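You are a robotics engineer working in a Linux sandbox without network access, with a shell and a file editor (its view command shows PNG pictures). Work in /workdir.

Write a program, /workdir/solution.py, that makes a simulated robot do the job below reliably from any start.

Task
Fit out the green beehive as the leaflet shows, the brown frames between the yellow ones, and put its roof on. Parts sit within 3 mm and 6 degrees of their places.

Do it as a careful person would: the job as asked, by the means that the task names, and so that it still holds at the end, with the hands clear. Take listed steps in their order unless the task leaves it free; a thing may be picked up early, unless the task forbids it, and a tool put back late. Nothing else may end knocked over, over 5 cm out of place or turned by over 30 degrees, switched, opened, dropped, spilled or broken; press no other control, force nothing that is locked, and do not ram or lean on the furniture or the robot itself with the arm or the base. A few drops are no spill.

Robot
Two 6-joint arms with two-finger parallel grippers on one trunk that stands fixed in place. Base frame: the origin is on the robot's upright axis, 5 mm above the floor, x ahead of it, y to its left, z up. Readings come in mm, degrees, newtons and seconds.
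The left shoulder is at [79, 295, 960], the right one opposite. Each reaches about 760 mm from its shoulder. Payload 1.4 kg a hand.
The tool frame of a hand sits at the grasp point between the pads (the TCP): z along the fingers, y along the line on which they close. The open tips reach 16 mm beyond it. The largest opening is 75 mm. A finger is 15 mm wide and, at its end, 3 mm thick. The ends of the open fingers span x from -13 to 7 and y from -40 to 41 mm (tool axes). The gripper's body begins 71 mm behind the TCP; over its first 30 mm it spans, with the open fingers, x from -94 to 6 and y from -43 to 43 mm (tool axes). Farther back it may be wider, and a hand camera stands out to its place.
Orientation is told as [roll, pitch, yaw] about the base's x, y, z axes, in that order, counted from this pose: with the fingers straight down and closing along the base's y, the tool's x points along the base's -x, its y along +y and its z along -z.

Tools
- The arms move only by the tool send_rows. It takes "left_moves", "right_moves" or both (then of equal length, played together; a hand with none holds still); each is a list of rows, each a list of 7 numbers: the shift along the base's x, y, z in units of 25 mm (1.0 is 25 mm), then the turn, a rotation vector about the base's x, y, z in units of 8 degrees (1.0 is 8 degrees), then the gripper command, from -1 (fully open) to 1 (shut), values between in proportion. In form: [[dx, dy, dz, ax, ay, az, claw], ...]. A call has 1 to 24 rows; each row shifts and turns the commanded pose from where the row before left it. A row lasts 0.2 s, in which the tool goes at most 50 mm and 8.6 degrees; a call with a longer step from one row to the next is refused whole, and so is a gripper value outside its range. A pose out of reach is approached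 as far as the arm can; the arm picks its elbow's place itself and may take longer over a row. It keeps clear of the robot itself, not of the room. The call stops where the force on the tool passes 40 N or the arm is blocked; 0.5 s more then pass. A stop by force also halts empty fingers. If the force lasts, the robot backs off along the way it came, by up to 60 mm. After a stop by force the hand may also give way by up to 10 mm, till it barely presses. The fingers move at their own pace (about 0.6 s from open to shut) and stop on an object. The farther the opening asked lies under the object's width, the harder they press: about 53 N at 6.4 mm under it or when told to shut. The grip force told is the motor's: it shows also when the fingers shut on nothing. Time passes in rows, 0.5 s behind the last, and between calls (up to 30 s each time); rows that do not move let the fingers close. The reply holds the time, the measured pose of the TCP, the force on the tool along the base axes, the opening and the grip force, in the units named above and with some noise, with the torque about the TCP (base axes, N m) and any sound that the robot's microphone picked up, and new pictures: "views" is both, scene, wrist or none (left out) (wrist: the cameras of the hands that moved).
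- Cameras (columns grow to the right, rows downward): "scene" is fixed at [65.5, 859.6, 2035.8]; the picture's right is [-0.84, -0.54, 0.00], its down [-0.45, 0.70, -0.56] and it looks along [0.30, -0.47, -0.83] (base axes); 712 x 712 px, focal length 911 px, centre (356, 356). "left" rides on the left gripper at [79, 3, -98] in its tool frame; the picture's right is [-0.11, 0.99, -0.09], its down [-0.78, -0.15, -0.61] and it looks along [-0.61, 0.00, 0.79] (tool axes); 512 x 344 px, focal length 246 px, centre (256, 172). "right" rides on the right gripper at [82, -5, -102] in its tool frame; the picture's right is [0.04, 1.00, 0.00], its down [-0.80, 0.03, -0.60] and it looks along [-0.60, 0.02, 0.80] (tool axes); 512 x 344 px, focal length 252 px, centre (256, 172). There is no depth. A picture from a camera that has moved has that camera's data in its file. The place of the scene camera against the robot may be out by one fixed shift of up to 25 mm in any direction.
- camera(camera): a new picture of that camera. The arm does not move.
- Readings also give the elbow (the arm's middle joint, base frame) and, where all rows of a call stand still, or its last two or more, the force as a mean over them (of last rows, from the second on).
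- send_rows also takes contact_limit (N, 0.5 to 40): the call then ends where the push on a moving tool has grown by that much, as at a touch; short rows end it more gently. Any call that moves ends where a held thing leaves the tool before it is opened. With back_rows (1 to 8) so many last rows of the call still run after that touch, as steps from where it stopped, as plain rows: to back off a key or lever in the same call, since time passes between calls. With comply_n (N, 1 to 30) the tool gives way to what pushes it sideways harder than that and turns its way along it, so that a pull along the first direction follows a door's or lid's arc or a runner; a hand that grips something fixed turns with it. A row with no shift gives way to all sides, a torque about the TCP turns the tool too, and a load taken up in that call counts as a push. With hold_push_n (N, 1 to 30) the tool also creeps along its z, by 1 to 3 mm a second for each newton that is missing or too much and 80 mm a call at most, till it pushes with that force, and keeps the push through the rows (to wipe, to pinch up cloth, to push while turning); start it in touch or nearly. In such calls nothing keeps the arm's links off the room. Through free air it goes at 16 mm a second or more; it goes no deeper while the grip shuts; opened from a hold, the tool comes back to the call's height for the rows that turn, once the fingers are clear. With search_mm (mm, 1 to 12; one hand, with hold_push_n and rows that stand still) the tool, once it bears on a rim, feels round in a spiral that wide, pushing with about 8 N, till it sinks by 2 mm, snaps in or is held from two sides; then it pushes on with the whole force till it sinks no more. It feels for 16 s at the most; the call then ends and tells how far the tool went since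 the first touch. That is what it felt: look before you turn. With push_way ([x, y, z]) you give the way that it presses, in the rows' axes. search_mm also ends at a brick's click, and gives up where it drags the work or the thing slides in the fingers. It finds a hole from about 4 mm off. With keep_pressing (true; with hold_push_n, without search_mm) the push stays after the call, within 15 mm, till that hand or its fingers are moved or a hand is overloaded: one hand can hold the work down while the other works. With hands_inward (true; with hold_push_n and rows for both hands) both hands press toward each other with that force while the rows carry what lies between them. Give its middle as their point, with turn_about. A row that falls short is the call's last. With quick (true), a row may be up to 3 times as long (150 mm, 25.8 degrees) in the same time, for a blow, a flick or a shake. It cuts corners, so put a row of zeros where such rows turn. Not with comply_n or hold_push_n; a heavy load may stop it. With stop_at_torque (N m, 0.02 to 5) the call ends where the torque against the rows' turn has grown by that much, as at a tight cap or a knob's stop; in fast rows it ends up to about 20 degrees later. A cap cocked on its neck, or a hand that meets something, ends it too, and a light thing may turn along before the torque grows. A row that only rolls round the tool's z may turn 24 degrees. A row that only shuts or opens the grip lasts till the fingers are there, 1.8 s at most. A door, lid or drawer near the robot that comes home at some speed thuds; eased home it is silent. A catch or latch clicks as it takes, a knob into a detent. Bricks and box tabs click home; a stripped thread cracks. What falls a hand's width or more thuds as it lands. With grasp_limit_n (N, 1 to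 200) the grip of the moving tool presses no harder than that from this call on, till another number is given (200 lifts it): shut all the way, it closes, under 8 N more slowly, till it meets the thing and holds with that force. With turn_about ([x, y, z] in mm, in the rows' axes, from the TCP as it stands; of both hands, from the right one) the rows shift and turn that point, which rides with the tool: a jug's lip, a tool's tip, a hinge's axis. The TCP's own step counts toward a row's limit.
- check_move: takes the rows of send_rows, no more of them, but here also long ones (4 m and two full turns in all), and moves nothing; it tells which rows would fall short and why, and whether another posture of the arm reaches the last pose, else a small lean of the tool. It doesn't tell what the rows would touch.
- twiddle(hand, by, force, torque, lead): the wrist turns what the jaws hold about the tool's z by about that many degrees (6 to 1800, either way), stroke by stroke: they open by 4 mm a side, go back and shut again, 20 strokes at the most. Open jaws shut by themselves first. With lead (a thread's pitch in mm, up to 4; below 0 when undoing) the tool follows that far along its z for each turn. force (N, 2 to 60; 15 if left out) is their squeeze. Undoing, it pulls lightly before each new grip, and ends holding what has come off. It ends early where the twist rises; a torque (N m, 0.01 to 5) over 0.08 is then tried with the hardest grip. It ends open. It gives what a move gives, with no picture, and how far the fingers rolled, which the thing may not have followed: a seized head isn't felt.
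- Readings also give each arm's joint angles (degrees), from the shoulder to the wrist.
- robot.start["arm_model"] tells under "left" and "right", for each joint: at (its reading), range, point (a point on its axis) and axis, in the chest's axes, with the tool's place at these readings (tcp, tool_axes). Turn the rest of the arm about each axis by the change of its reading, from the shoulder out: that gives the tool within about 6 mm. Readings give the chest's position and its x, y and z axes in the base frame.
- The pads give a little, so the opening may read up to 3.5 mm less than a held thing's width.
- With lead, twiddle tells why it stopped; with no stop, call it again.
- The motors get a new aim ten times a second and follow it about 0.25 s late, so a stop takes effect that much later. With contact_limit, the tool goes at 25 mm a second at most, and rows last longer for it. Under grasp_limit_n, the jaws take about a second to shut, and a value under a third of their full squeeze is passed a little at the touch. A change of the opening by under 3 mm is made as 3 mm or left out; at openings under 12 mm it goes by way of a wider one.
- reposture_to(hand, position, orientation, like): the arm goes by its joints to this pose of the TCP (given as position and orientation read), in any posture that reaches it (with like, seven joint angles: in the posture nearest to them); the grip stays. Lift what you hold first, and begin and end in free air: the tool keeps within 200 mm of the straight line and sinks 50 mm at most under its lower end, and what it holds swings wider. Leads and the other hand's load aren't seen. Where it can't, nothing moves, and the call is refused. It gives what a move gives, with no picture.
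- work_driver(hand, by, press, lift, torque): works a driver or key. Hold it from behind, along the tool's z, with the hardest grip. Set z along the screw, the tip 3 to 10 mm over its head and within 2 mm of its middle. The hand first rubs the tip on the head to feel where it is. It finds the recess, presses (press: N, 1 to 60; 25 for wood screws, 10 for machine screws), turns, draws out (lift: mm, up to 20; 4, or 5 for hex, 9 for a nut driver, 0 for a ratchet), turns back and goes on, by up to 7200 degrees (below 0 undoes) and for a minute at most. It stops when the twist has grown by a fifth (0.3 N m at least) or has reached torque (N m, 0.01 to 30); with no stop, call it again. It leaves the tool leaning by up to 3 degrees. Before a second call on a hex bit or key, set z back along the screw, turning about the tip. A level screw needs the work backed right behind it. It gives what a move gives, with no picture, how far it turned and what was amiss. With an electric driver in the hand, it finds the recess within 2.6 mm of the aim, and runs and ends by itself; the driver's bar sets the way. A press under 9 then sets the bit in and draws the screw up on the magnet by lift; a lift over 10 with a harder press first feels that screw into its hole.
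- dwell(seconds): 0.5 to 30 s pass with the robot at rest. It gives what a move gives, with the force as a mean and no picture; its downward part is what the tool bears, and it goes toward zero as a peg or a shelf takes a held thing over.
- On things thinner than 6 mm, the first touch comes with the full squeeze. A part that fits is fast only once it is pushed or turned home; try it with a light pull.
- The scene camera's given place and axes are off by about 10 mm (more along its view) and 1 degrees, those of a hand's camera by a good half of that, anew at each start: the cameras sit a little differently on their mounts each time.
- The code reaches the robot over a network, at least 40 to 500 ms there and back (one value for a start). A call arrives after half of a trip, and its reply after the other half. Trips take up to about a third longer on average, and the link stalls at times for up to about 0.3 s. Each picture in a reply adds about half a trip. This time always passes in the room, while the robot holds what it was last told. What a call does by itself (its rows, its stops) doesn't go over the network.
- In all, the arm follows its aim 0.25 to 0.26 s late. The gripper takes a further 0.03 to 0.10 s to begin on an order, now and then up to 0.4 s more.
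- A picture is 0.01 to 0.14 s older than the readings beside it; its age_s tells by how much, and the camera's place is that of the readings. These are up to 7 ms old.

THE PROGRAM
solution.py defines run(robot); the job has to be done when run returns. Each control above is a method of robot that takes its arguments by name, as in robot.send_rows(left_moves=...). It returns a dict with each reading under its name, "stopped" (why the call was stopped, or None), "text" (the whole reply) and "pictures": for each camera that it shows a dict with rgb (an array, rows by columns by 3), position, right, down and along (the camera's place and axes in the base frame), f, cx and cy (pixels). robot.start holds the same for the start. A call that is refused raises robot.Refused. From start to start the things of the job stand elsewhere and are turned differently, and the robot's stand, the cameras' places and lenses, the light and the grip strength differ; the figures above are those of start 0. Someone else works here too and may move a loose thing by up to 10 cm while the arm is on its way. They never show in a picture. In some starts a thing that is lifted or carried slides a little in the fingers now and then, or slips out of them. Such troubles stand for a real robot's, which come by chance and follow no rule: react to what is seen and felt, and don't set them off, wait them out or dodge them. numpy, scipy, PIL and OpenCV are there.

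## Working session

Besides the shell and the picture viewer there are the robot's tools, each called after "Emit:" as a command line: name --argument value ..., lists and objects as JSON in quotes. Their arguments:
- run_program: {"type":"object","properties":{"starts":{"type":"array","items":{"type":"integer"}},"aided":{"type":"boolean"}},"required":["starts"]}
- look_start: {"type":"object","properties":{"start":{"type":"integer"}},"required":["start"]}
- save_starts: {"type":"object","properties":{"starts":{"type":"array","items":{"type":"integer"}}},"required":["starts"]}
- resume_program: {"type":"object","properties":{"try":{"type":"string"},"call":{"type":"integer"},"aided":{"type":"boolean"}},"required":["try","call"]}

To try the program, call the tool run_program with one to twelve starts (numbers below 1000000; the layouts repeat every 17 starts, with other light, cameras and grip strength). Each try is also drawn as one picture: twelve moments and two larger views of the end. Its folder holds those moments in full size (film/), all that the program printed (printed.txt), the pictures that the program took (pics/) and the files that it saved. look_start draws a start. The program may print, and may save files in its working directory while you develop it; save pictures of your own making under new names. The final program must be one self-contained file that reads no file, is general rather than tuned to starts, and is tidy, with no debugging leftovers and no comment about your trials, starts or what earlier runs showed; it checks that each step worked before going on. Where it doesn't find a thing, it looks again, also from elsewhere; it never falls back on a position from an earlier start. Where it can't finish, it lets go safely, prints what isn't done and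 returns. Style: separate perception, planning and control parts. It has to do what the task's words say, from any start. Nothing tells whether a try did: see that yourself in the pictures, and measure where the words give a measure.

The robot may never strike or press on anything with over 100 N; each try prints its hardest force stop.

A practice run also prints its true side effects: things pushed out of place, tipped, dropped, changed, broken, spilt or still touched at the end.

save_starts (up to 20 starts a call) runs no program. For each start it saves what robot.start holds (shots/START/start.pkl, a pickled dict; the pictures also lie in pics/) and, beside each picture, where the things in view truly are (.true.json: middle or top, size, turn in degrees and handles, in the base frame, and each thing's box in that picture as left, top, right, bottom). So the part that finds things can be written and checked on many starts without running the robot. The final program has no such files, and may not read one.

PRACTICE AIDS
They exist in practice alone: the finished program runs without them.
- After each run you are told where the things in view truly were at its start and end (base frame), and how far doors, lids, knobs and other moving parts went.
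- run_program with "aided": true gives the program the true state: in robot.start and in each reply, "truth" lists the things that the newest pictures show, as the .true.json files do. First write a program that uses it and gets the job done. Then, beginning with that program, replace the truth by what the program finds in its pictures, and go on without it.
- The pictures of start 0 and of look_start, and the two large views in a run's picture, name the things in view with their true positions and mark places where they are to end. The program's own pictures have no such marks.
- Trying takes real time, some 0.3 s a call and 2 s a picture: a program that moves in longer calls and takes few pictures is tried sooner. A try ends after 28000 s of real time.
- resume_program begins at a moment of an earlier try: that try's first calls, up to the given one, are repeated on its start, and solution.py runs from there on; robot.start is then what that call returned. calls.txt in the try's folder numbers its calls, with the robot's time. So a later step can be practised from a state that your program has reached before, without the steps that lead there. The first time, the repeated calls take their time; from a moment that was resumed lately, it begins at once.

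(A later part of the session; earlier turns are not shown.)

```bash
cd /workdir && wc -l src/*.py && cat src/a_geometry.py src/b_shapes.py src/c_belief.py
```

```text
   203 src/a_geometry.py
   211 src/b_shapes.py
   296 src/c_belief.py
   668 src/d_vision.py
   480 src/e_planning.py
   299 src/g_control.py
   252 src/h_job.py
  2409 total
"""Fit out the model beehive as its leaflet shows, and put the roof on.

The file has five parts:
  models      the geometry of the robot and of the kit,
  perception  one Kalman filter over the arms' errors and all poses, fed by edges in the pictures,
  planning    grasps, hand-overs, viewpoints and paths that touch nothing,
  control     arm motion that allows for the friction in the joints,
  the job     the leaflet's steps, each checked before the next.

Lengths are in mm and angles in radians unless a name says otherwise. Poses are 4 x 4 matrices and
twists are (shift, rotation vector). The world frame has the base's axes, with z = 0 on the table top.
"""
import itertools
from contextlib import contextmanager, suppress
from dataclasses import dataclass, replace
from types import SimpleNamespace

import cv2
import numpy as np
from scipy.linalg import block_diag
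from scipy.spatial.transform import Rotation

# ======================================================================================================
# Models: poses
# ======================================================================================================

DEG = np.pi / 180
X, Y, Z = np.eye(3)
BOTH_WAYS = (-1, 1)


def placed(position=(0, 0, 0), rotation=np.eye(3)):
    position, rotation = np.asarray(position, float), np.asarray(rotation, float)
    pose = np.zeros(np.broadcast_shapes(position.shape[:-1], rotation.shape[:-2]) + (4, 4))
    pose[..., :3, :3], pose[..., :3, 3], pose[..., 3, 3] = rotation, position, 1
    return pose


def turned(axis, angle):
    """A turn about the x, y or z axis (0, 1 or 2)."""
    i, j = (axis + 1) % 3, (axis + 2) % 3
    pose = np.zeros(np.shape(angle) + (4, 4))
    pose[..., axis, axis] = pose[..., 3, 3] = 1
    pose[..., i, i] = pose[..., j, j] = np.cos(angle)
    pose[..., j, i] = np.sin(angle)
    pose[..., i, j] = -pose[..., j, i]
    return pose


def moved(twist):
    twist = np.array(twist, float)
    return placed(twist[..., :3], Rotation.from_rotvec(twist[..., 3:]).as_matrix())


def twist_of(pose):
    return np.concatenate([pose[..., :3, 3], Rotation.from_matrix(pose[..., :3, :3]).as_rotvec()], -1)


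def inverse(pose):
    back = pose[..., :3, :3].swapaxes(-1, -2)
    return placed(-(back @ pose[..., :3, 3:])[..., 0], back)


def carry(pose, points):
    return points @ pose[..., :3, :3].swapaxes(-1, -2) + pose[..., None, :3, 3]


def adjoint(pose):
    """Maps a twist in the frame `pose` to the same motion told in the outer frame."""
    (x, y, z), rotation = pose[:3, 3], pose[:3, :3]
    out = np.zeros((6, 6))
    out[:3, :3] = out[3:, 3:] = rotation
    out[:3, 3:] = np.array([[0, -z, y], [z, 0, -x], [-y, x, 0]]) @ rotation
    return out


def length(vectors):
    return np.linalg.norm(vectors, axis=-1)


def unit(vectors):
    return vectors / (length(vectors)[..., None] + 1e-12)


def grid(*axes):
    return np.array(list(itertools.product(*axes)), float)


def between(first, last, count):
    """Poses on the straight way from `first` to `last`, both included."""
    return first @ moved(np.outer(np.linspace(0, 1, count), twist_of(inverse(first) @ last)))


# ======================================================================================================
# Models: the robot
# ======================================================================================================

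SIDES = {'left': 1, 'right': -1}
SHOULDERS = {hand: np.array([60.0, 300 * side, 960]) for hand, side in SIDES.items()}
# For each joint: the offset from the joint before, the axis, and the sense of the turn.
LINKS = [((0, 0, 0), 2, 1), ((20, 0, 0), 1, 1), ((0, 0, 264), 1, 1),
         ((-60, 0, 245), 1, 1), ((0, 0, 74), 0, -1), ((0, 0, 0), 2, -1)]
FLANGE_TO_TOOL = placed((44, 0, 166.3))
JOINT_LOW = np.array([-145, -86, 22, -88, -88, -118]) * DEG
JOINT_HIGH = np.array([145, 116, 173, 88, 88, 118]) * DEG
# The link that bears a mass, the mass's place on it, and its kilograms.
MASSES = [(1, (0, 0, 132), 1.47), (2, (-54, 0, 122), 0.98), (3, (-55, 0, 62), 0.47),
          (4, (0, 0, 0), 0.40), (5, (0, 0, 75), 0.55)]
FULL_GAP = 75.0
PAD_MIDDLE = np.array([-1.5, 0, 9])
# Sections through a finger in the tool frame: z, x of its back and its front, and its thickness.
FINGER = np.array([[16.3, -5.7, 5.1, 2.3], [9, -12.8, 7.1, 2.3], [0, -20, 6.7, 4.2], [-10, -27.4, 6.7, 5.9],
                   [-20, -36.5, 7.1, 9.1], [-30, -49, 7.2, 13.4], [-40, -63, 7.2, 17.6],
                   [-49, -93, 7.2, 21.2], [-62, -94, 7.2, 23]])


def link_frames(joints):
    """The frames of the six links and of the tool, from the foot of the arm."""
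    frame, frames = np.eye(4), []
    for index, (offset, axis, sense) in enumerate(LINKS):
        step = turned(axis, sense * joints[..., index])
        step[..., :3, 3] = offset
        frame = frame @ step
        frames.append(frame)
    return np.stack(frames + [frame @ FLANGE_TO_TOOL], -3)


def joint_twists(frames):
    """One row for each joint: the twist that a turn of it gives, in the frame that `frames` are in."""
    axes = np.stack([sense * frames[..., i, :3, axis] for i, (_, axis, sense) in enumerate(LINKS)], -2)
    return np.concatenate([np.cross(frames[..., :6, :3, 3], axes), axes], -1)


def gravity_torques(frames):
    """The torque in N m that the arm's own weight puts on each joint."""
    twists = joint_twists(frames)
    torques = np.zeros(twists.shape[:-1])
    for link, place, mass in MASSES:
        point = carry(frames[..., link, :, :], np.array([place]))
        rise = twists[..., 2] + twists[..., 3] * point[..., 1] - twists[..., 4] * point[..., 0]
        torques[..., :link + 1] -= 9.81e-3 * mass * rise[..., :link + 1]
    return torques


def solve_joints(tool):
    """The joint angles for tool poses told from the foot of the arm; NaN where they are too far."""
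    wrist = (tool @ inverse(FLANGE_TO_TOOL))[..., :3, 3]
    swing = np.arctan2(wrist[..., 1], wrist[..., 0])
    in_plane = turned(2, -swing) @ tool
    pitch = np.arctan2(in_plane[..., 0, 2], in_plane[..., 2, 2]) % (2 * np.pi)
    out = length(wrist[..., :2]) - 20 - 74 * np.sin(pitch)
    up = wrist[..., 2] - 74 * np.cos(pitch)
    upper, fore = 264, np.hypot(60, 245)
    cosine = (out ** 2 + up ** 2 - upper ** 2 - fore ** 2) / (2 * upper * fore)
    bend = np.arccos(np.where(np.abs(cosine) > 1.05, np.nan, np.clip(cosine, -1, 1)))
    shoulder = np.arctan2(out, up) - np.arctan2(fore * np.sin(bend), upper + fore * cosine)
    elbow = bend + np.arctan2(60, 245)
    rest = turned(1, -pitch) @ in_plane
    return np.stack([swing, shoulder, elbow, pitch - shoulder - elbow,
                     np.arctan2(rest[..., 1, 2], rest[..., 2, 2]),
                     np.arctan2(rest[..., 0, 1], rest[..., 0, 0])], -1)


def joint_room(joints):
    """How far the joint nearest to a limit is from it; negative where there is no such posture."""
    return np.nan_to_num(np.minimum(joints - JOINT_LOW, JOINT_HIGH - joints).min(-1), nan=-1.0)


def ball_row(first, last, radius, count):
    return np.c_[np.linspace(first, last, count), np.full(count, radius)]


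def gripper_balls(gap, camera):
    """Balls (x, y, z, radius) in the tool frame that fill the gripper and its camera."""
    balls = []
    for z in (14.8, 10, 5, 0, -6, -13, -21, -30, -41, -58):
        back, front, thickness = (np.interp(-z, -FINGER[:, 0], FINGER[:, i]) for i in (1, 2, 3))
        radius = thickness / 2 + 0.3
        for side in BOTH_WAYS:
            y = side * (gap / 2 + radius)
            balls.append(ball_row((back + 0.7 * radius, y, z), (front - 0.8 * radius, y, z), radius, 4))
    balls += [ball_row((-85, y, -80), (-3, y, -80), 12, 5) for y in (-32, -11, 11, 32)]
    housing = camera + (6, 0, -10)
    balls += [ball_row((-44, 0, -105), (-44, 0, -170), 32, 3), [[-82, 0, -97, 16]],
              ball_row((0, 0, -124), housing, 8, 5), [[*housing, 20]]]
    return np.vstack(balls)


def gripper_blocks(gap):
    """Corner sets in the tool frame whose convex hulls cover the fingers and their carriage."""
    blocks = [grid((-94, 8), np.multiply(BOTH_WAYS, max(52, gap / 2 + 26)), (-60, -90))]
    for side in BOTH_WAYS:
        sections = [grid((back, front), (side * gap / 2, side * (gap / 2 + thickness)), (z,))
                    for z, back, front, thickness in FINGER]
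        blocks += [np.vstack(pair) for pair in zip(sections, sections[1:])]
    return blocks


LINK_BALLS = {1: ball_row((0, 0, 0), (0, 0, 264), 46, 7),
              2: ball_row((-60, 0, 40), (-60, 0, 245), 40, 6),
              3: np.array([[0, 0, 35, 36], [-45, 0, 45, 36], [-68, 0, 74, 40]])}
# The bench that bears the arms, in the base frame: lowest and highest corner.
TRUNK = np.array([[-200.0, -460, 805], [160, 460, 895]])


# ======================================================================================================
# Models: the kit
# ======================================================================================================

# Looks of each material as (log brightness, log red/green, log green/blue): the mean on faces that are
# turned up, the mean on the others, and the spread.
MATERIALS = {
    'table': ((-0.50, 0.14, 0.32), (-0.50, 0.14, 0.32), (0.40, 0.06, 0.08)),
    'black': ((-2.00, 0.03, 0.12), (-2.00, 0.03, 0.12), (0.30, 0.10, 0.12)),
    'robot': ((-1.40, 0.02, 0.03), (-1.40, 0.02, 0.03), (0.45, 0.09, 0.12)),
    'green': ((-1.00, -0.22, 0.48), (-1.05, -0.23, 0.51), (0.50, 0.09, 0.12)),
    'liner': ((-0.70, 0.18, 0.40), (-0.70, 0.18, 0.40), (0.45, 0.09, 0.13)),
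    'metal': ((-0.75, -0.02, 0.13), (-0.86, 0.10, 0.30), (0.38, 0.09, 0.12)),
    'lid': ((-0.62, 0.08, 0.15), (-0.78, 0.12, 0.28), (0.30, 0.07, 0.11)),
    'blue': ((-0.75, -0.38, -0.35), (-1.24, -0.34, -0.34), (0.55, 0.20, 0.18)),
    'cork': ((-0.85, 0.34, 0.48), (-1.50, 0.43, 0.55), (0.30, 0.07, 0.11)),
    'handle': ((-0.65, 0.31, 0.45), (-1.15, 0.40, 0.50), (0.28, 0.08, 0.11)),
    'board': ((-0.83, 0.31, 0.24), (-1.65, 0.39, 0.30), (0.30, 0.09, 0.10)),
    'pale': ((-0.15, 0.07, 0.19), (-0.80, 0.20, 0.37), (0.33, 0.07, 0.10)),
    'wood': ((-1.21, 0.33, 0.43), (-1.42, 0.40, 0.47), (0.42, 0.08, 0.13)),
    'dark wood': ((-1.30, 0.32, 0.40), (-1.72, 0.34, 0.38), (0.40, 0.09, 0.16)),
    'white': ((-0.08, 0.01, 0.03), (-0.65, 0.08, 0.15), (0.28, 0.06, 0.10)),
    'yellow': ((-0.45, 0.11, 0.97), (-1.00, 0.23, 1.04), (0.38, 0.10, 0.26)),
    'brown': ((-0.90, 0.47, 0.33), (-1.50, 0.54, 0.37), (0.35, 0.11, 0.12)),
    'any bar': ((-0.66, 0.29, 0.62), (-1.30, 0.39, 0.70), (0.40, 0.22, 0.36)),
    'comb': ((-0.70, 0.24, 0.48), (-1.20, 0.27, 0.44), (0.58, 0.12, 0.16)),
    'grating': ((-0.50, 0.06, 0.12), (-1.10, 0.15, 0.25), (0.50, 0.10, 0.17)),
    'vent': ((-0.45, 0.04, 0.08), (-1.00, 0.15, 0.26), (0.38, 0.07, 0.11)),
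    'orange': ((-0.65, 0.44, 0.82), (-1.20, 0.70, 0.86), (0.28, 0.12, 0.25)),
< truncated lines 280-407 >
...(23.2, 41.5), 'black')]
    return solids


def rack_solids():
    solids = [slab(194, 128, (0, 4.6), 'wood')]
    for ys in ((-64, -55.4), (55.4, 64)):
        solids.append(box((-97, 97), ys, (92, 112), 'wood'))
        for side in BOTH_WAYS:
            solids.append(box((88 * side, 97 * side), ys, (4.6, 92), 'wood'))
            solids += [box((a * side, b * side), ys, (112, 116.7), 'wood') for a, b in ((8, 27.5), (48.5, 65.5),
                                                                                       (87, 97))]
    return solids


def feeder_solids():
    solids = [slab(46.4, 100.2, (0, 2.4), 'blue')]
    for side in BOTH_WAYS:
        solids += [box((21.3 * side, 23.2 * side), (-50.1, 50.1), (0, 83.7), 'blue'),
                   box((-23.2, 23.2), (48.3 * side, 50.1 * side), (0, 83.7), 'blue'),
                   box((-8.8, 8.8), (50.1 * side, 61.9 * side), (70, 83.7), 'blue')]
    return solids


def frame_solids(material):
    return [slab(17.8, 123.9, (91.9, 105.7), material), slab(17.7, 97.7, (0, 91.9), 'comb')]


def slide_solids(material):
    return [slab(39.9, 4, (0, 59.9), material), box((-6.7, 6.7), (-21.7, -2), (44.4, 59.5), material)]


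SHAPES = {name: Shape(solids) for name, solids in {
    'hive': hive_solids(),
    'rack': rack_solids(),
    'holder': [slab(120, 50, (0, 5.1), 'dark wood'), box((-60, 60), (-3.8, 2.2), (5.1, 28), 'dark wood'),
               box((-60, 60), (7.5, 13.6), (5.1, 28), 'dark wood')],
    'landing board': [slab(70, 52, (0, 5.2), 'white'), box((-14.6, 14.6), (-26, -16.4), (5.2, 21.2), 'white')],
    'entrance slide': slide_solids('yellow'),
    'vent slide': slide_solids('vent'),
    'feeder': feeder_solids(),
    'float': [slab(38.3, 91.5, (0, 6.7), 'cork'), post(11.8, (6.7, 75), 'handle')],
    'excluder': [slab(12, 124, (103.3, 116.8), 'white'), slab(3.4, 105.1, (0, 103.3), 'grating')],
    'any frame': frame_solids('any bar'),
    'brood frame': frame_solids('brown'),
    'honey frame': frame_solids('yellow'),
    'crown board': [slab(229.5, 124.3, (0, 7.5), 'board'), slab(43.5, 15.3, (7.5, 25.2), 'pale'),
                    post(31.9, (0, 7.5), 'board', FEED_HOLE, HOLE), post(22.9, (0, 7.5), 'board', CELL_HOLE, HOLE)],
    'feed bung': [post(39.6, (8.4, 23.8), 'red'), post(29.8, (0, 8.4), 'red')],
    'cell plug': [post(30.7, (8.4, 23.6), 'orange'), post(21, (0, 8.4), 'orange')],
    'roof': [slab(98.7, 16, (39.5, 60.7), 'handle'), slab(261.6, 156.6, (33.5, 39.5), 'lid'),
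             slab(262, 156.8, (0, 33.5), 'green')],
}.items()}


# ======================================================================================================
# Perception: what is believed about the arms, the cameras and the things
# ======================================================================================================

USUAL_TABLE_HEIGHT = 740.0


class Belief:
    """The mean and covariance of all unknowns. Each owner of some of them holds a slot."""

    def __init__(self):
        self.mean, self.cov = np.zeros(0), np.zeros((0, 0))

    def add(self, spread, mean=0.0):
        first = len(self.mean)
        self.mean = np.r_[self.mean, np.broadcast_to(mean, len(spread))]
        self.cov = block_diag(self.cov, np.diag(np.square(spread)))
        return slice(first, len(self.mean))

    def fade(self, slot, kept, fresh):
        """Keeps the share `kept` of a slot's value and adds the covariance `fresh`."""
        self.mean[slot] *= kept
        self.cov[slot] *= kept
        self.cov[:, slot] *= kept
        self.cov[slot, slot] += fresh

    def observe(self, slopes, misses, spread, gate=np.inf):
        """Takes in measurements that miss what was expected, unless they miss it beyond belief."""
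        doubt = slopes @ self.cov @ slopes.T + np.diag(np.square(spread))
        if misses @ np.linalg.solve(doubt, misses) < gate:
            gain = np.linalg.solve(doubt, slopes @ self.cov).T
            self.mean, self.cov = self.mean + gain @ misses, self.cov - gain @ doubt @ gain.T

    def columns(self, slot, block):
        out = np.zeros((len(block), len(self.mean)))
        out[:, slot] = block
        return out


class Frame:
    """An uncertain pose, fixed to its parent or, with none, to the table."""

    def __init__(self, belief):
        self.belief, self.slot = belief, belief.add(np.zeros(6))
        self.parent, self.anchor = None, None

    @property
    def known(self):
        return self.anchor is not None and (self.parent is None or self.parent.known)

    @property
    def local_pose(self):
        return self.anchor @ moved(self.belief.mean[self.slot])

    @property
    def pose(self):
        return self.parent.pose @ self.local_pose if self.parent else self.local_pose

    def jacobian(self):
        """How the frame moves in the world, as a twist, with each unknown."""
        own = self.belief.columns(self.slot, adjoint(self.pose))
        return own + self.parent.jacobian() if self.parent else own

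    def put(self, pose, spread, parent=None, about=None):
        self.parent, self.anchor = parent, inverse(parent.pose) @ pose if parent else pose
        self.belief.fade(self.slot, 0, 0)
        self.loosen(spread, about)

    def loosen(self, spread, about=None):
        """Adds doubt, in mm and degrees, along the axes of `about`; else along the world's axes."""
        about = placed(self.pose[:3, 3]) if about is None else about
        root = adjoint(inverse(self.pose) @ about) * np.multiply(spread, [1, 1, 1, DEG, DEG, DEG])
        self.belief.fade(self.slot, 1, root @ root.T)


class Thing(Frame):
    def __init__(self, belief, name, scale_slot):
        super().__init__(belief)
        self.name, self.scale_slot = name, scale_slot
        self.misses = 0

    @property
    def shape(self):
        return SHAPES[self.name]

    @property
    def scale(self):
        return self.belief.mean[self.scale_slot][0]

    @property
    def skin(self):
        return self.shape.skin * self.scale

    @property
    def corners(self):
        return grid(*self.shape.bounds.T) * self.scale

    @property
    def middle_pose(self):
        return self.pose @ placed(self.shape.middle * self.scale)

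    @property
    def middle(self):
        return self.middle_pose[:3, 3]

    @property
    def stack(self):
        """The thing with all that it rests on."""
        return [self] + (self.parent.stack if isinstance(self.parent, Thing) else [])

    def stir(self, amount):
        """Adds the doubt, of about so many mm, that comes of being held or touched."""
        if isinstance(self.parent, ArmModel):
            self.loosen(amount * np.array([1, 0.3, 1, 0.5, 1.5, 0.5]), self.parent.pose @ placed(PAD_MIDDLE))
        else:
            tips, turns = 0.5 * (self.parent is not None), 45 / self.shape.radius
            self.loosen(amount * np.array([1, 1, tips, tips * turns, tips * turns, turns]), placed(self.middle))


def overlap(first, first_pose, second, second_pose):
    """How deep two things at these poses reach into each other; below 0, how far they are apart."""
    pairs = (first, first_pose), (second, second_pose)
    return -min(solid.shape.distance(carry(inverse(place) @ pose, thing.skin) / solid.scale).min()
                for (thing, pose), (solid, place) in (pairs, pairs[::-1]))


@dataclass
class Posture:
    joints: np.ndarray
    gap: float
    play: float = 0.0  # where in its free play the first joint lies, from -1 to 1


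class ArmModel:
    """Where an arm truly is, given its readings. As a frame it stands for the tool."""

    WOBBLE = np.r_[[1.3] * 3, [0.2 * DEG] * 3]
    PLAY = 0.15 * DEG
    known = True

    def __init__(self, belief, hand, base):
        self.belief, self.hand = belief, hand
        self.foot = Frame(belief)
        self.foot.put(base.pose @ placed(SHOULDERS[hand]) @ turned(1, -0.7 * DEG), (15, 10, 6, 0.2, 0.5, 0.1), base)
        self.zeros = belief.add(np.array([0.6, 0.6, 0.5, 3, 2.2, 2.5]) * DEG)
        self.give = belief.add(np.array([0, 0.03, 0.03, 0.25, 0.3, 0]) * DEG,
                               np.array([0, 0.045, 0.025, 0.45, 0.6, 0]) * DEG)
        self.play = belief.add([0.08 * DEG], self.PLAY)
        self.tool_error = belief.add([1.5] * 3 + [0.4 * DEG] * 3, (0.6, 0, -1, 0, 0, 0))
        self.wobble = belief.add(self.WOBBLE)
        self.posture = None
        self.camera_mount = None

    def trust_reading(self):
        """The errors of the foot and the joints mostly cancel at the fingertips, in an easy posture."""
        read = self.foot.parent.pose @ placed(SHOULDERS[self.hand]) @ link_frames(self.posture.joints)[6]
        slopes = (adjoint(placed(-read[:3, 3])) @ (self.jacobian() - self.foot.parent.jacobian()))[:3]
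        self.belief.observe(slopes, (read - self.pose)[:3, 3], (3, 5, 3))

    def take_posture(self, posture):
        """The error that the model leaves is alike in postures that are near each other."""
        if self.posture is not None:
            way = length(posture.joints - self.posture.joints)
            kept = np.exp(-way ** 2 - 0.06 * min(1, way / (0.5 * DEG)))
            self.belief.fade(self.wobble, kept, np.diag((1 - kept ** 2) * self.WOBBLE ** 2))
        self.posture = posture

    def _bend(self, joints):
        mean, torques = self.belief.mean, gravity_torques(link_frames(joints))
        bend = mean[self.zeros] + mean[self.give] * torques
        bend[..., 0] += mean[self.play][0] * self.posture.play
        bend[..., 3:5] += 0.1 * DEG * np.tanh(torques[..., 3:5] / 0.03)
        return bend

    def _tool_offset(self):
        return moved(self.belief.mean[self.tool_error] + self.belief.mean[self.wobble])

    def frames(self, joints):
        frames = self.foot.pose @ link_frames(joints + self._bend(joints))
        frames[..., 6, :, :] = frames[..., 6, :, :] @ self._tool_offset()
        return frames

    def joints_for(self, tool):
        """The readings at which the tool truly has these poses."""
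        true = solve_joints(inverse(self.foot.pose) @ tool @ inverse(self._tool_offset()))
        return true - self._bend(true - self._bend(true))

    @property
    def pose(self):
        return self.frames(self.posture.joints)[6]

    def jacobian(self):
        frames = self.frames(self.posture.joints)
        twists, out = joint_twists(frames).T, self.foot.jacobian()
        out[:, self.zeros] = twists
        out[:, self.give] = twists * gravity_torques(frames)
        out[:, self.play] = twists[:, :1] * self.posture.play
        out[:, self.tool_error] = out[:, self.wobble] = adjoint(frames[6])
        return out

    def velocities(self, spots):
        """For each joint: how points of the world that ride on the tool move as it turns."""
        twists = joint_twists(self.frames(self.posture.joints))[:, None]
        return twists[..., :3] + np.cross(twists[..., 3:], spots)

    def balls(self, joints, gap):
        """Middles and radii of balls that fill the arm; those of the links come first."""
        frames = self.frames(joints)
        groups = {**LINK_BALLS, 6: gripper_balls(gap, self.camera_mount[:3, 3])}
        middles = [carry(frames[..., link, :, :], balls[:, :3]) for link, balls in groups.items()]
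        return np.concatenate(middles, -2), np.concatenate([balls[:, 3] for balls in groups.values()])


class World:
    """The robot and the things on the table."""

    def __init__(self):
        self.belief = belief = Belief()
        self.base = Frame(belief)
        self.base.put(placed(-USUAL_TABLE_HEIGHT * Z), (0, 0, 12, 0, 0, 0))
        self.arms = {hand: ArmModel(belief, hand, self.base) for hand in SIDES}
        self.scene_camera = Frame(belief)
        kit_scale, holder_scale = belief.add([0.05], 1), belief.add([0.05], 1)
        names = [name for name in SHAPES if 'frame' not in name] + ['any frame'] * 4
        self.things = [Thing(belief, name, holder_scale if name == 'holder' else kit_scale) for name in names]
        self.table = np.array([[450.0, 0]])  # corners of what is known to be table, since things stood on it

    def __getitem__(self, name):
        return self.named(name)[0]

    def named(self, name):
        return [thing for thing in self.things if thing.name == name]

    def known(self):
        return [thing for thing in self.things if thing.known]

    def family(self, parent):
        """A thing with all that rests in or on it."""
        return [parent] + [thing for child in self.known() if child.parent is parent
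                           for thing in self.family(child)]

    def note_table(self):
        corners = [carry(thing.pose, thing.corners)[:, :2] for thing in self.known() if thing.parent is None]
        self.table = cv2.convexHull(np.vstack(corners + [self.table]).astype(np.float32))[:, 0]

    def held_by(self, arm):
        return next((thing for thing in self.known() if thing.parent is arm), None)

    def other(self, arm):
        return next(other for other in self.arms.values() if other is not arm)

    def save(self):
        return self.belief.mean.copy(), self.belief.cov.copy(), [(t.parent, t.anchor) for t in self.things]

    def restore(self, saved):
        self.belief.mean, self.belief.cov = saved[0].copy(), saved[1].copy()
        for thing, (parent, anchor) in zip(self.things, saved[2]):
            thing.parent, thing.anchor = parent, anchor

    @contextmanager
    def at(self, postures):
        """Thinks of the arms as in these postures for a while."""
        now = {hand: arm.posture for hand, arm in self.arms.items()}
        for hand, arm in self.arms.items():
            arm.take_posture(postures[hand])
        try:
            yield
        finally:
            for hand, arm in self.arms.items():
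                arm.take_posture(now[hand])


def read_tool(reply, hand):
    """The tool pose as the motors tell it, from the foot of the arm."""
    rotation = Rotation.from_euler('xyz', reply[hand + '_orientation'], degrees=True).as_matrix()
    return placed(reply[hand + '_position'] - SHOULDERS[hand], rotation @ np.diag([-1, 1, -1]))


def read_joints(reply, hand):
    """The joint angles, made finer than their rounded readings with the help of the tool's."""
    side, angles = SIDES[hand], reply[hand + '_joint angles']
    joints = DEG * np.array([-side * angles[0], angles[1], angles[3], angles[4],
                             side * (angles[5] - 90), side * angles[6]])
    frames = link_frames(joints)
    weights = np.array([10, 10, 10, 1e3, 1e3, 1e3])
    slopes = joint_twists(inverse(frames[6]) @ frames) * weights
    miss = twist_of(inverse(frames[6]) @ read_tool(reply, hand)) * weights
    return joints + np.linalg.solve(slopes @ slopes.T + 2e6 * np.eye(6), slopes @ miss)


def read_camera(shot):
    """The pose that a picture's data give its camera in the base frame."""
    axes = np.transpose([shot['right'], shot['down'], shot['along']])
    return placed(shot['position'], Rotation.from_matrix(axes).as_matrix())
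```

```bash
cd /workdir && cat src/g_control.py
```

```text
# ======================================================================================================
# Control
# ======================================================================================================

ROW_UNITS = np.array([25.0] * 3 + [8 * DEG] * 3)
MOST_ROWS = 24


class Setback(Exception):
    """Something did not go as planned, so the step has to be looked at anew."""


class Servo:
    """Learns where the soft, rubbing joints of an arm come to rest against their command."""

    STIFFNESS = np.array([80, 80, 80, 10, 10, 10]) * 1e3  # N mm for a radian
    SCATTER = np.array([0.12, 0.2, 0.2, 0.2, 0.18, 0.18]) * DEG

    def __init__(self):
        self.belief = Belief()
        self.lag = self.belief.add(np.full(6, 0.12 * DEG), np.array([0.27, 0.8, 0.65, 0.65, 0.45, 0.4]) * DEG)
        self.sag = self.belief.add(np.full(6, 0.15 * DEG), np.array([-0.05, 0.35, -0.25, 0.1, 0.05, 0]) * DEG)
        self.weight = self.belief.add([0])
        self.load_middle = np.zeros(3)

    def bear(self, weight, middle=(0, 0, 0)):
        self.belief.fade(self.weight, 0, (0.7 * weight) ** 2)
        self.belief.mean[self.weight], self.load_middle = weight, np.asarray(middle, float)

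    def _slopes(self, joints, ways):
        frames = link_frames(joints)
        spot = carry(frames[6], self.load_middle[None])[0]
        return np.c_[-np.diag(ways), np.eye(6), joint_twists(frames) @ np.r_[-Z, np.cross(Z, spot)] / self.STIFFNESS]

    def aim(self, joints, ways):
        """The command that brings the joints, turning in these ways, to these angles."""
        return joints - self._slopes(joints, ways) @ self.belief.mean

    def learn(self, before, joints, aim, ways):
        """Takes in where a move through free air has ended."""
        belief = self.belief
        belief.fade(self.sag, 1, np.eye(6) * min(length(joints - before), 1) * (0.06 * DEG) ** 2)
        went = (np.abs(joints - before) > DEG) & (ways != 0)
        slopes = self._slopes(joints, ways)[went]
        belief.observe(slopes, (joints - aim)[went] - slopes @ belief.mean, self.SCATTER[went], gate=30)


def eased(shares):
    return shares ** 2 * (3 - 2 * shares)


def paced(corners):
    """One set of joint angles for each row along a way, slow near its corners."""
    rows = []
    for first, last in zip(corners, corners[1:]):
        tools = link_frames(np.linspace(first, last, 9))[:, 6]
        steps = twist_of(inverse(tools[:-1]) @ tools[1:])
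        count = 8 * max(length(steps[:, :3]).max() / 28, length(steps[:, 3:]).max() / (5 * DEG))
        shares = np.linspace(0, 1, 3 + int(max(count, np.abs(last - first).max() / (6 * DEG))))[1:, None]
        rows += list(first + (last - first) * eased(shares))
    return np.array(rows)


class Hand:
    """Moves one arm and its gripper, and keeps the world's postures up to date."""

    ALLOWED_TURN = 1.2 * DEG

    def __init__(self, robot, world, arm):
        self.robot, self.world, self.arm, self.name = robot, world, arm, arm.hand
        self.servo = Servo()
        self.command, self.claw = read_tool(robot.start, self.name), -1.0
        arm.take_posture(Posture(read_joints(robot.start, self.name), FULL_GAP))
        arm.trust_reading()
        arm.camera_mount = inverse(placed(SHOULDERS[self.name]) @ self.command) \
            @ read_camera(robot.start['pictures'][self.name])

    @property
    def joints(self):
        return self.arm.posture.joints

    @property
    def gap(self):
        return self.arm.posture.gap

    def _read(self, reply):
        for name, arm in self.world.arms.items():
            joints = read_joints(reply, name)
            play = np.clip(arm.posture.play - (joints[0] - arm.posture.joints[0]) / arm.PLAY, -1, 1)
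            arm.take_posture(Posture(joints, reply[name + '_finger_gap'], play))

    def _rows(self, aims):
        poses = [self.command]
        for pose in link_frames(np.clip(aims, JOINT_LOW - 4 * DEG * (np.arange(6) == 2), JOINT_HIGH))[:, 6]:
            step = twist_of(inverse(poses[-1]) @ pose) / ROW_UNITS
            poses += list(between(poses[-1], pose, 2 + int(max(length(step[:3]) / 1.9, length(step[3:]))))[1:])
        poses = np.array(poses)
        turns = Rotation.from_matrix(poses[1:, :3, :3] @ poses[:-1, :3, :3].swapaxes(1, 2)).as_rotvec()
        steps = np.c_[np.diff(poses[:, :3, 3], axis=0), turns] / ROW_UNITS
        return np.c_[steps, np.full(len(steps), self.claw)], poses[1:]

    def _send(self, aims):
        rows, poses = self._rows(np.vstack([aims, aims[-1]]))
        for some in np.array_split(np.arange(len(rows)), -(-len(rows) // MOST_ROWS)):
            reply = self.robot.send_rows(**{self.name + '_moves': rows[some].tolist()})
            self.command = moved(twist_of(poses[some[-1]]))
            self._read(reply)
            if reply['stopped'] or any('out of reach' in key for key in reply):
                self._start_afresh(reply)
                raise Setback(f"the {self.name} arm was stopped: {reply['stopped'] or 'out of reach'}")

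    def _start_afresh(self, reply):
        """After a stop the robot's commanded pose is unknown, so it is set to where the tool is."""
        self.command = read_tool(reply, self.name)
        with suppress(self.robot.Refused):
            self._read(self.robot.reposture_to(hand=self.name, position=reply[self.name + '_position'],
                                               orientation=reply[self.name + '_orientation']))

    def follow(self, path, urge=0.0):
        """Goes through rows of joint angles. Each joint is led ahead by what its friction and free play take."""
        if not np.isfinite(path).all():
            raise Setback(f'the {self.name} arm does not reach')
        aims, ways, marks = [], np.zeros(6), self.joints
        for joints in path:
            going = np.abs(joints - marks) > 0.5 * Servo.SCATTER
            ways, marks = np.where(going, np.sign(joints - marks), ways), np.where(going, joints, marks)
            aims.append(self.servo.aim(joints, ways) + ways * urge)
            aims[-1][0] += abs(ways[0]) * (ways[0] + self.arm.posture.play) * self.arm.PLAY
        self._send(np.array(aims))
        return aims[-1], ways

    def swing(self, corners):
        """Goes through free air by way of some postures."""
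        before = self.joints
        aim, ways = self.follow(paced([before, *corners]))
        self.servo.learn(before, self.joints, aim, ways)

    def glide(self, tool, sway=None):
        """Goes straight to a tool pose. Swaying to and fro by a twist keeps a held part from wedging."""
        step = twist_of(inverse(self.arm.pose) @ tool)
        if sway is None:
            count = 4 + int(max(length(step[:3]) / 9, length(step[3:]) / (3 * DEG)))
            twists = step * eased(np.linspace(0, 1, count)[1:, None])
        else:
            shares = np.linspace(0, 1, MOST_ROWS)[1:, None]
            twists = step * shares + sway * np.sin(8 * np.pi * shares)
        self.follow(self.arm.joints_for(self.arm.pose @ moved(twists)))

    def settle(self, tool, points, gauge, nudges=5):
        """Nudges the tool till the points that ride on it are near enough to where `tool` has them.

        The rows of `gauge` turn a miss into shares of what is allowed. Joints move in jerks, so each
        nudge moves as few as will do.
        """
        choices, urge = grid(*[(0, 1)] * 6)[:, None], np.zeros(6)
        for _ in range(nudges):
            before, pose = self.joints, self.arm.pose
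            spots, axes = carry(pose, points), joint_twists(self.arm.frames(before))[:, 3:]
            misses = np.r_[((carry(tool, points) - spots) @ gauge.T).ravel(),
                           twist_of(tool @ inverse(pose))[3:] / self.ALLOWED_TURN][:, None]
            slopes = np.c_[(self.arm.velocities(spots) @ gauge.T).reshape(6, -1), axes / self.ALLOWED_TURN].T * choices
            normal = slopes.swapaxes(1, 2) @ slopes
            turns = np.linalg.solve(normal + 1e-4 * np.trace(normal[-1]) * np.eye(6), slopes.swapaxes(1, 2) @ misses)
            left = ((slopes @ turns - misses) ** 2).sum((1, 2)) + ((slopes * 0.5 * Servo.SCATTER) ** 2).sum((1, 2))
            if np.abs(misses).max() < 1 or left.min() > 0.85 * left[0]:
                return
            turn = turns[left.argmin(), :, 0]
            self.follow((before + np.sign(turn) * np.maximum(np.abs(turn), 0.6 * Servo.SCATTER))[None], urge)
            trace('nudge', self, before, turn, urge, np.abs(misses).max())
            stuck = np.abs(self.joints - before) < 0.3 * np.abs(turn)
            urge = np.where(stuck, urge + 0.5 * Servo.SCATTER, 0)

    def relax(self):
        """Stops pressing on whatever the hand touches."""
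        self.follow(self.joints[None])

    def set_gap(self, gap):
        self.claw = float(np.clip(1 - 2 * gap / FULL_GAP, -1, 1))
        self.follow(np.tile(self.joints, (4, 1)))


def sway_of(part, axis):
    """The twist of the tool that turns a held part a little about one of its own axes."""
    return adjoint(part.local_pose) @ np.r_[0, 0, 0, axis * min(2.5 * DEG, 2 / part.shape.radius)]


class Insertion:
    """Brings a held part straight into its seat. Before each gate it lines the part up without touching.

    Offsets are told from the seat, along the two axes across the way in and along the way out.
    """

    STROKE, STEP = 6.0, 32.0

    def __init__(self, hand, part, seat, watch):
        self.hand, self.part, self.seat, self.watch = hand, part, seat, watch
        self.own_axes = np.array([X, np.cross(seat.way_out, X), seat.way_out])
        self.random = np.random.default_rng()

    @property
    def goal(self):
        return self.seat.pose_for(self.part, self.hand.world)

    @property
    def axes(self):
        return self.own_axes @ self.seat.pose(self.hand.world)[:3, :3].T

    def offsets(self, points):
        return (carry(self.part.pose, points) - carry(self.goal, points)) @ self.axes.T

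    def tool(self, left, aside=(0, 0)):
        return placed(np.r_[aside, left] @ self.axes) @ self.goal @ inverse(self.part.local_pose)

    def section(self, gate):
        """The corners, on the part, of the section that enters the gate."""
        heights = self.part.corners @ self.own_axes[2]
        return self.part.corners[heights < heights.mean()] + gate.depth * self.part.scale * self.own_axes[2]

    def run(self):
        for gate in self.seat.gates:
            self._enter(gate)
        for beyond in (1.5, 3, 5):
            if self.seat.guided or beyond > 2:
                self.hand.glide(self.tool(-beyond), sway_of(self.part, self.own_axes[1]))
            else:
                self._advance(-beyond)
            self.watch()
            trace('home', self, self.part.corners)
            if self.offsets(self.part.corners)[:, 2].max() < 1.8:
                return
        raise Setback(f'the {self.part.name} does not go home')

    def withdraw(self):
        way_out = self.seat.exit(self.hand.world)
        done = self.offsets(self.part.corners)[:, 2].min()
        self.hand.glide(placed(unit(way_out) * max(length(way_out) - done, 0)) @ self.hand.arm.pose,
                        sway_of(self.part, self.own_axes[1]) if self.seat.guided else None)

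    def _advance(self, left, aside=(0, 0)):
        start = self.offsets(self.part.corners)[:, 2].mean()
        for stop in np.linspace(start, left, 2 + int(max(start - left, 0) / self.STEP))[1:]:
            self.hand.glide(self.tool(stop, aside))
            if length(self.offsets(self.part.corners).mean(0) - (*aside, max(stop, 0))) > 7:
                trace('caught', self, self.part.corners)
                raise Setback(f'the {self.part.name} catches on something')

    def _enter(self, gate):
        """Each stroke that fails makes it less likely that the gate is where the stroke went."""
        distance, section = gate.distance * self.part.scale, self.section(gate)
        hover = 4 + 0.012 * length(np.ptp(section, axis=0))
        places = self.random.standard_t(2, (300, 2)).clip(-6, 6) * 0.5 * min(gate.play)
        places, odds = np.vstack([(0, 0), places, -places]) + (0, gate.porch), np.ones(601)

        def fitting(aims):
            return np.exp(-(((places - aims) / gate.play) ** 4).sum(-1))

        for _ in range(9):
            aim = places[(fitting(places[:, None]) @ odds - length(places - places[0])).argmax()]
            self._advance(distance + hover, aim)
            self.watch()
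            trace(f'hover {distance:.1f} aim {aim.round(1)}', self, section)
            stroke, aim = self._line_up(section, np.r_[aim, distance], hover, gate.play)
            trace(f'lined {aim.round(1)}', self, section)
            self.hand.follow(self.hand.joints + np.linspace(0, stroke, 4)[1:])
            self.watch()
            offsets = self.offsets(section)
            trace('stroke', self, section)
            astray = np.abs(offsets[:, :2].mean(0) - places[0]) > np.add(gate.play, 2.5)
            if offsets[:, 2].max() < distance - 1.8 and not astray.any():
                if gate.porch:
                    self.hand.glide(self.tool(offsets[:, 2].mean() - 1, (0, -2)))
                    trace('lowered', self, section)
                return
            odds *= 1 - 0.75 * fitting(aim)
        raise Setback(f'the {self.part.name} does not go in')

    def _line_up(self, section, entry, hover, play):
        """Returns the turn of the joints that takes the section through the gate, and where it will enter."""
        turn, drift = self._plain_stroke(carry(self.part.pose, section))
        across = np.c_[np.eye(2), drift]
        gauge = np.vstack([across / (0.4 * np.c_[play].T + 0.1), Z / 2.5]) @ self.axes
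        self.hand.settle(self.tool(entry[2] + hover, entry[:2] - hover * drift),
                         carry(self.part.local_pose, section), gauge, 9)
        offset = self.offsets(section).mean(0) - entry * Z
        return turn * (offset[2] + self.STROKE), across @ offset

    def _plain_stroke(self, spots):
        """The turn of as few joints as will move the spots a mm inward, and how far they drift meanwhile."""
        choices = grid(*[(0, 1)] * 6)[1:, None]
        slopes = (self.hand.arm.velocities(spots) @ self.axes.T).reshape(6, -1).T * choices
        wanted = np.tile(-Z, len(spots))[:, None]
        turns = np.linalg.solve(slopes.swapaxes(1, 2) @ slopes + 1e3 * np.eye(6), slopes.swapaxes(1, 2) @ wanted)
        stray = (slopes * np.tile([1, 1, 0], len(spots))[:, None] * Servo.SCATTER) ** 2
        best = (12 * ((slopes @ turns - wanted) ** 2).sum((1, 2)) + stray.sum((1, 2))
                + len(spots) * choices.sum((1, 2))).argmin()
        motion = (slopes[best] @ turns[best]).reshape(-1, 3).mean(0)
        return turns[best, :, 0] / -motion[2], motion[:2] / -motion[2]
```

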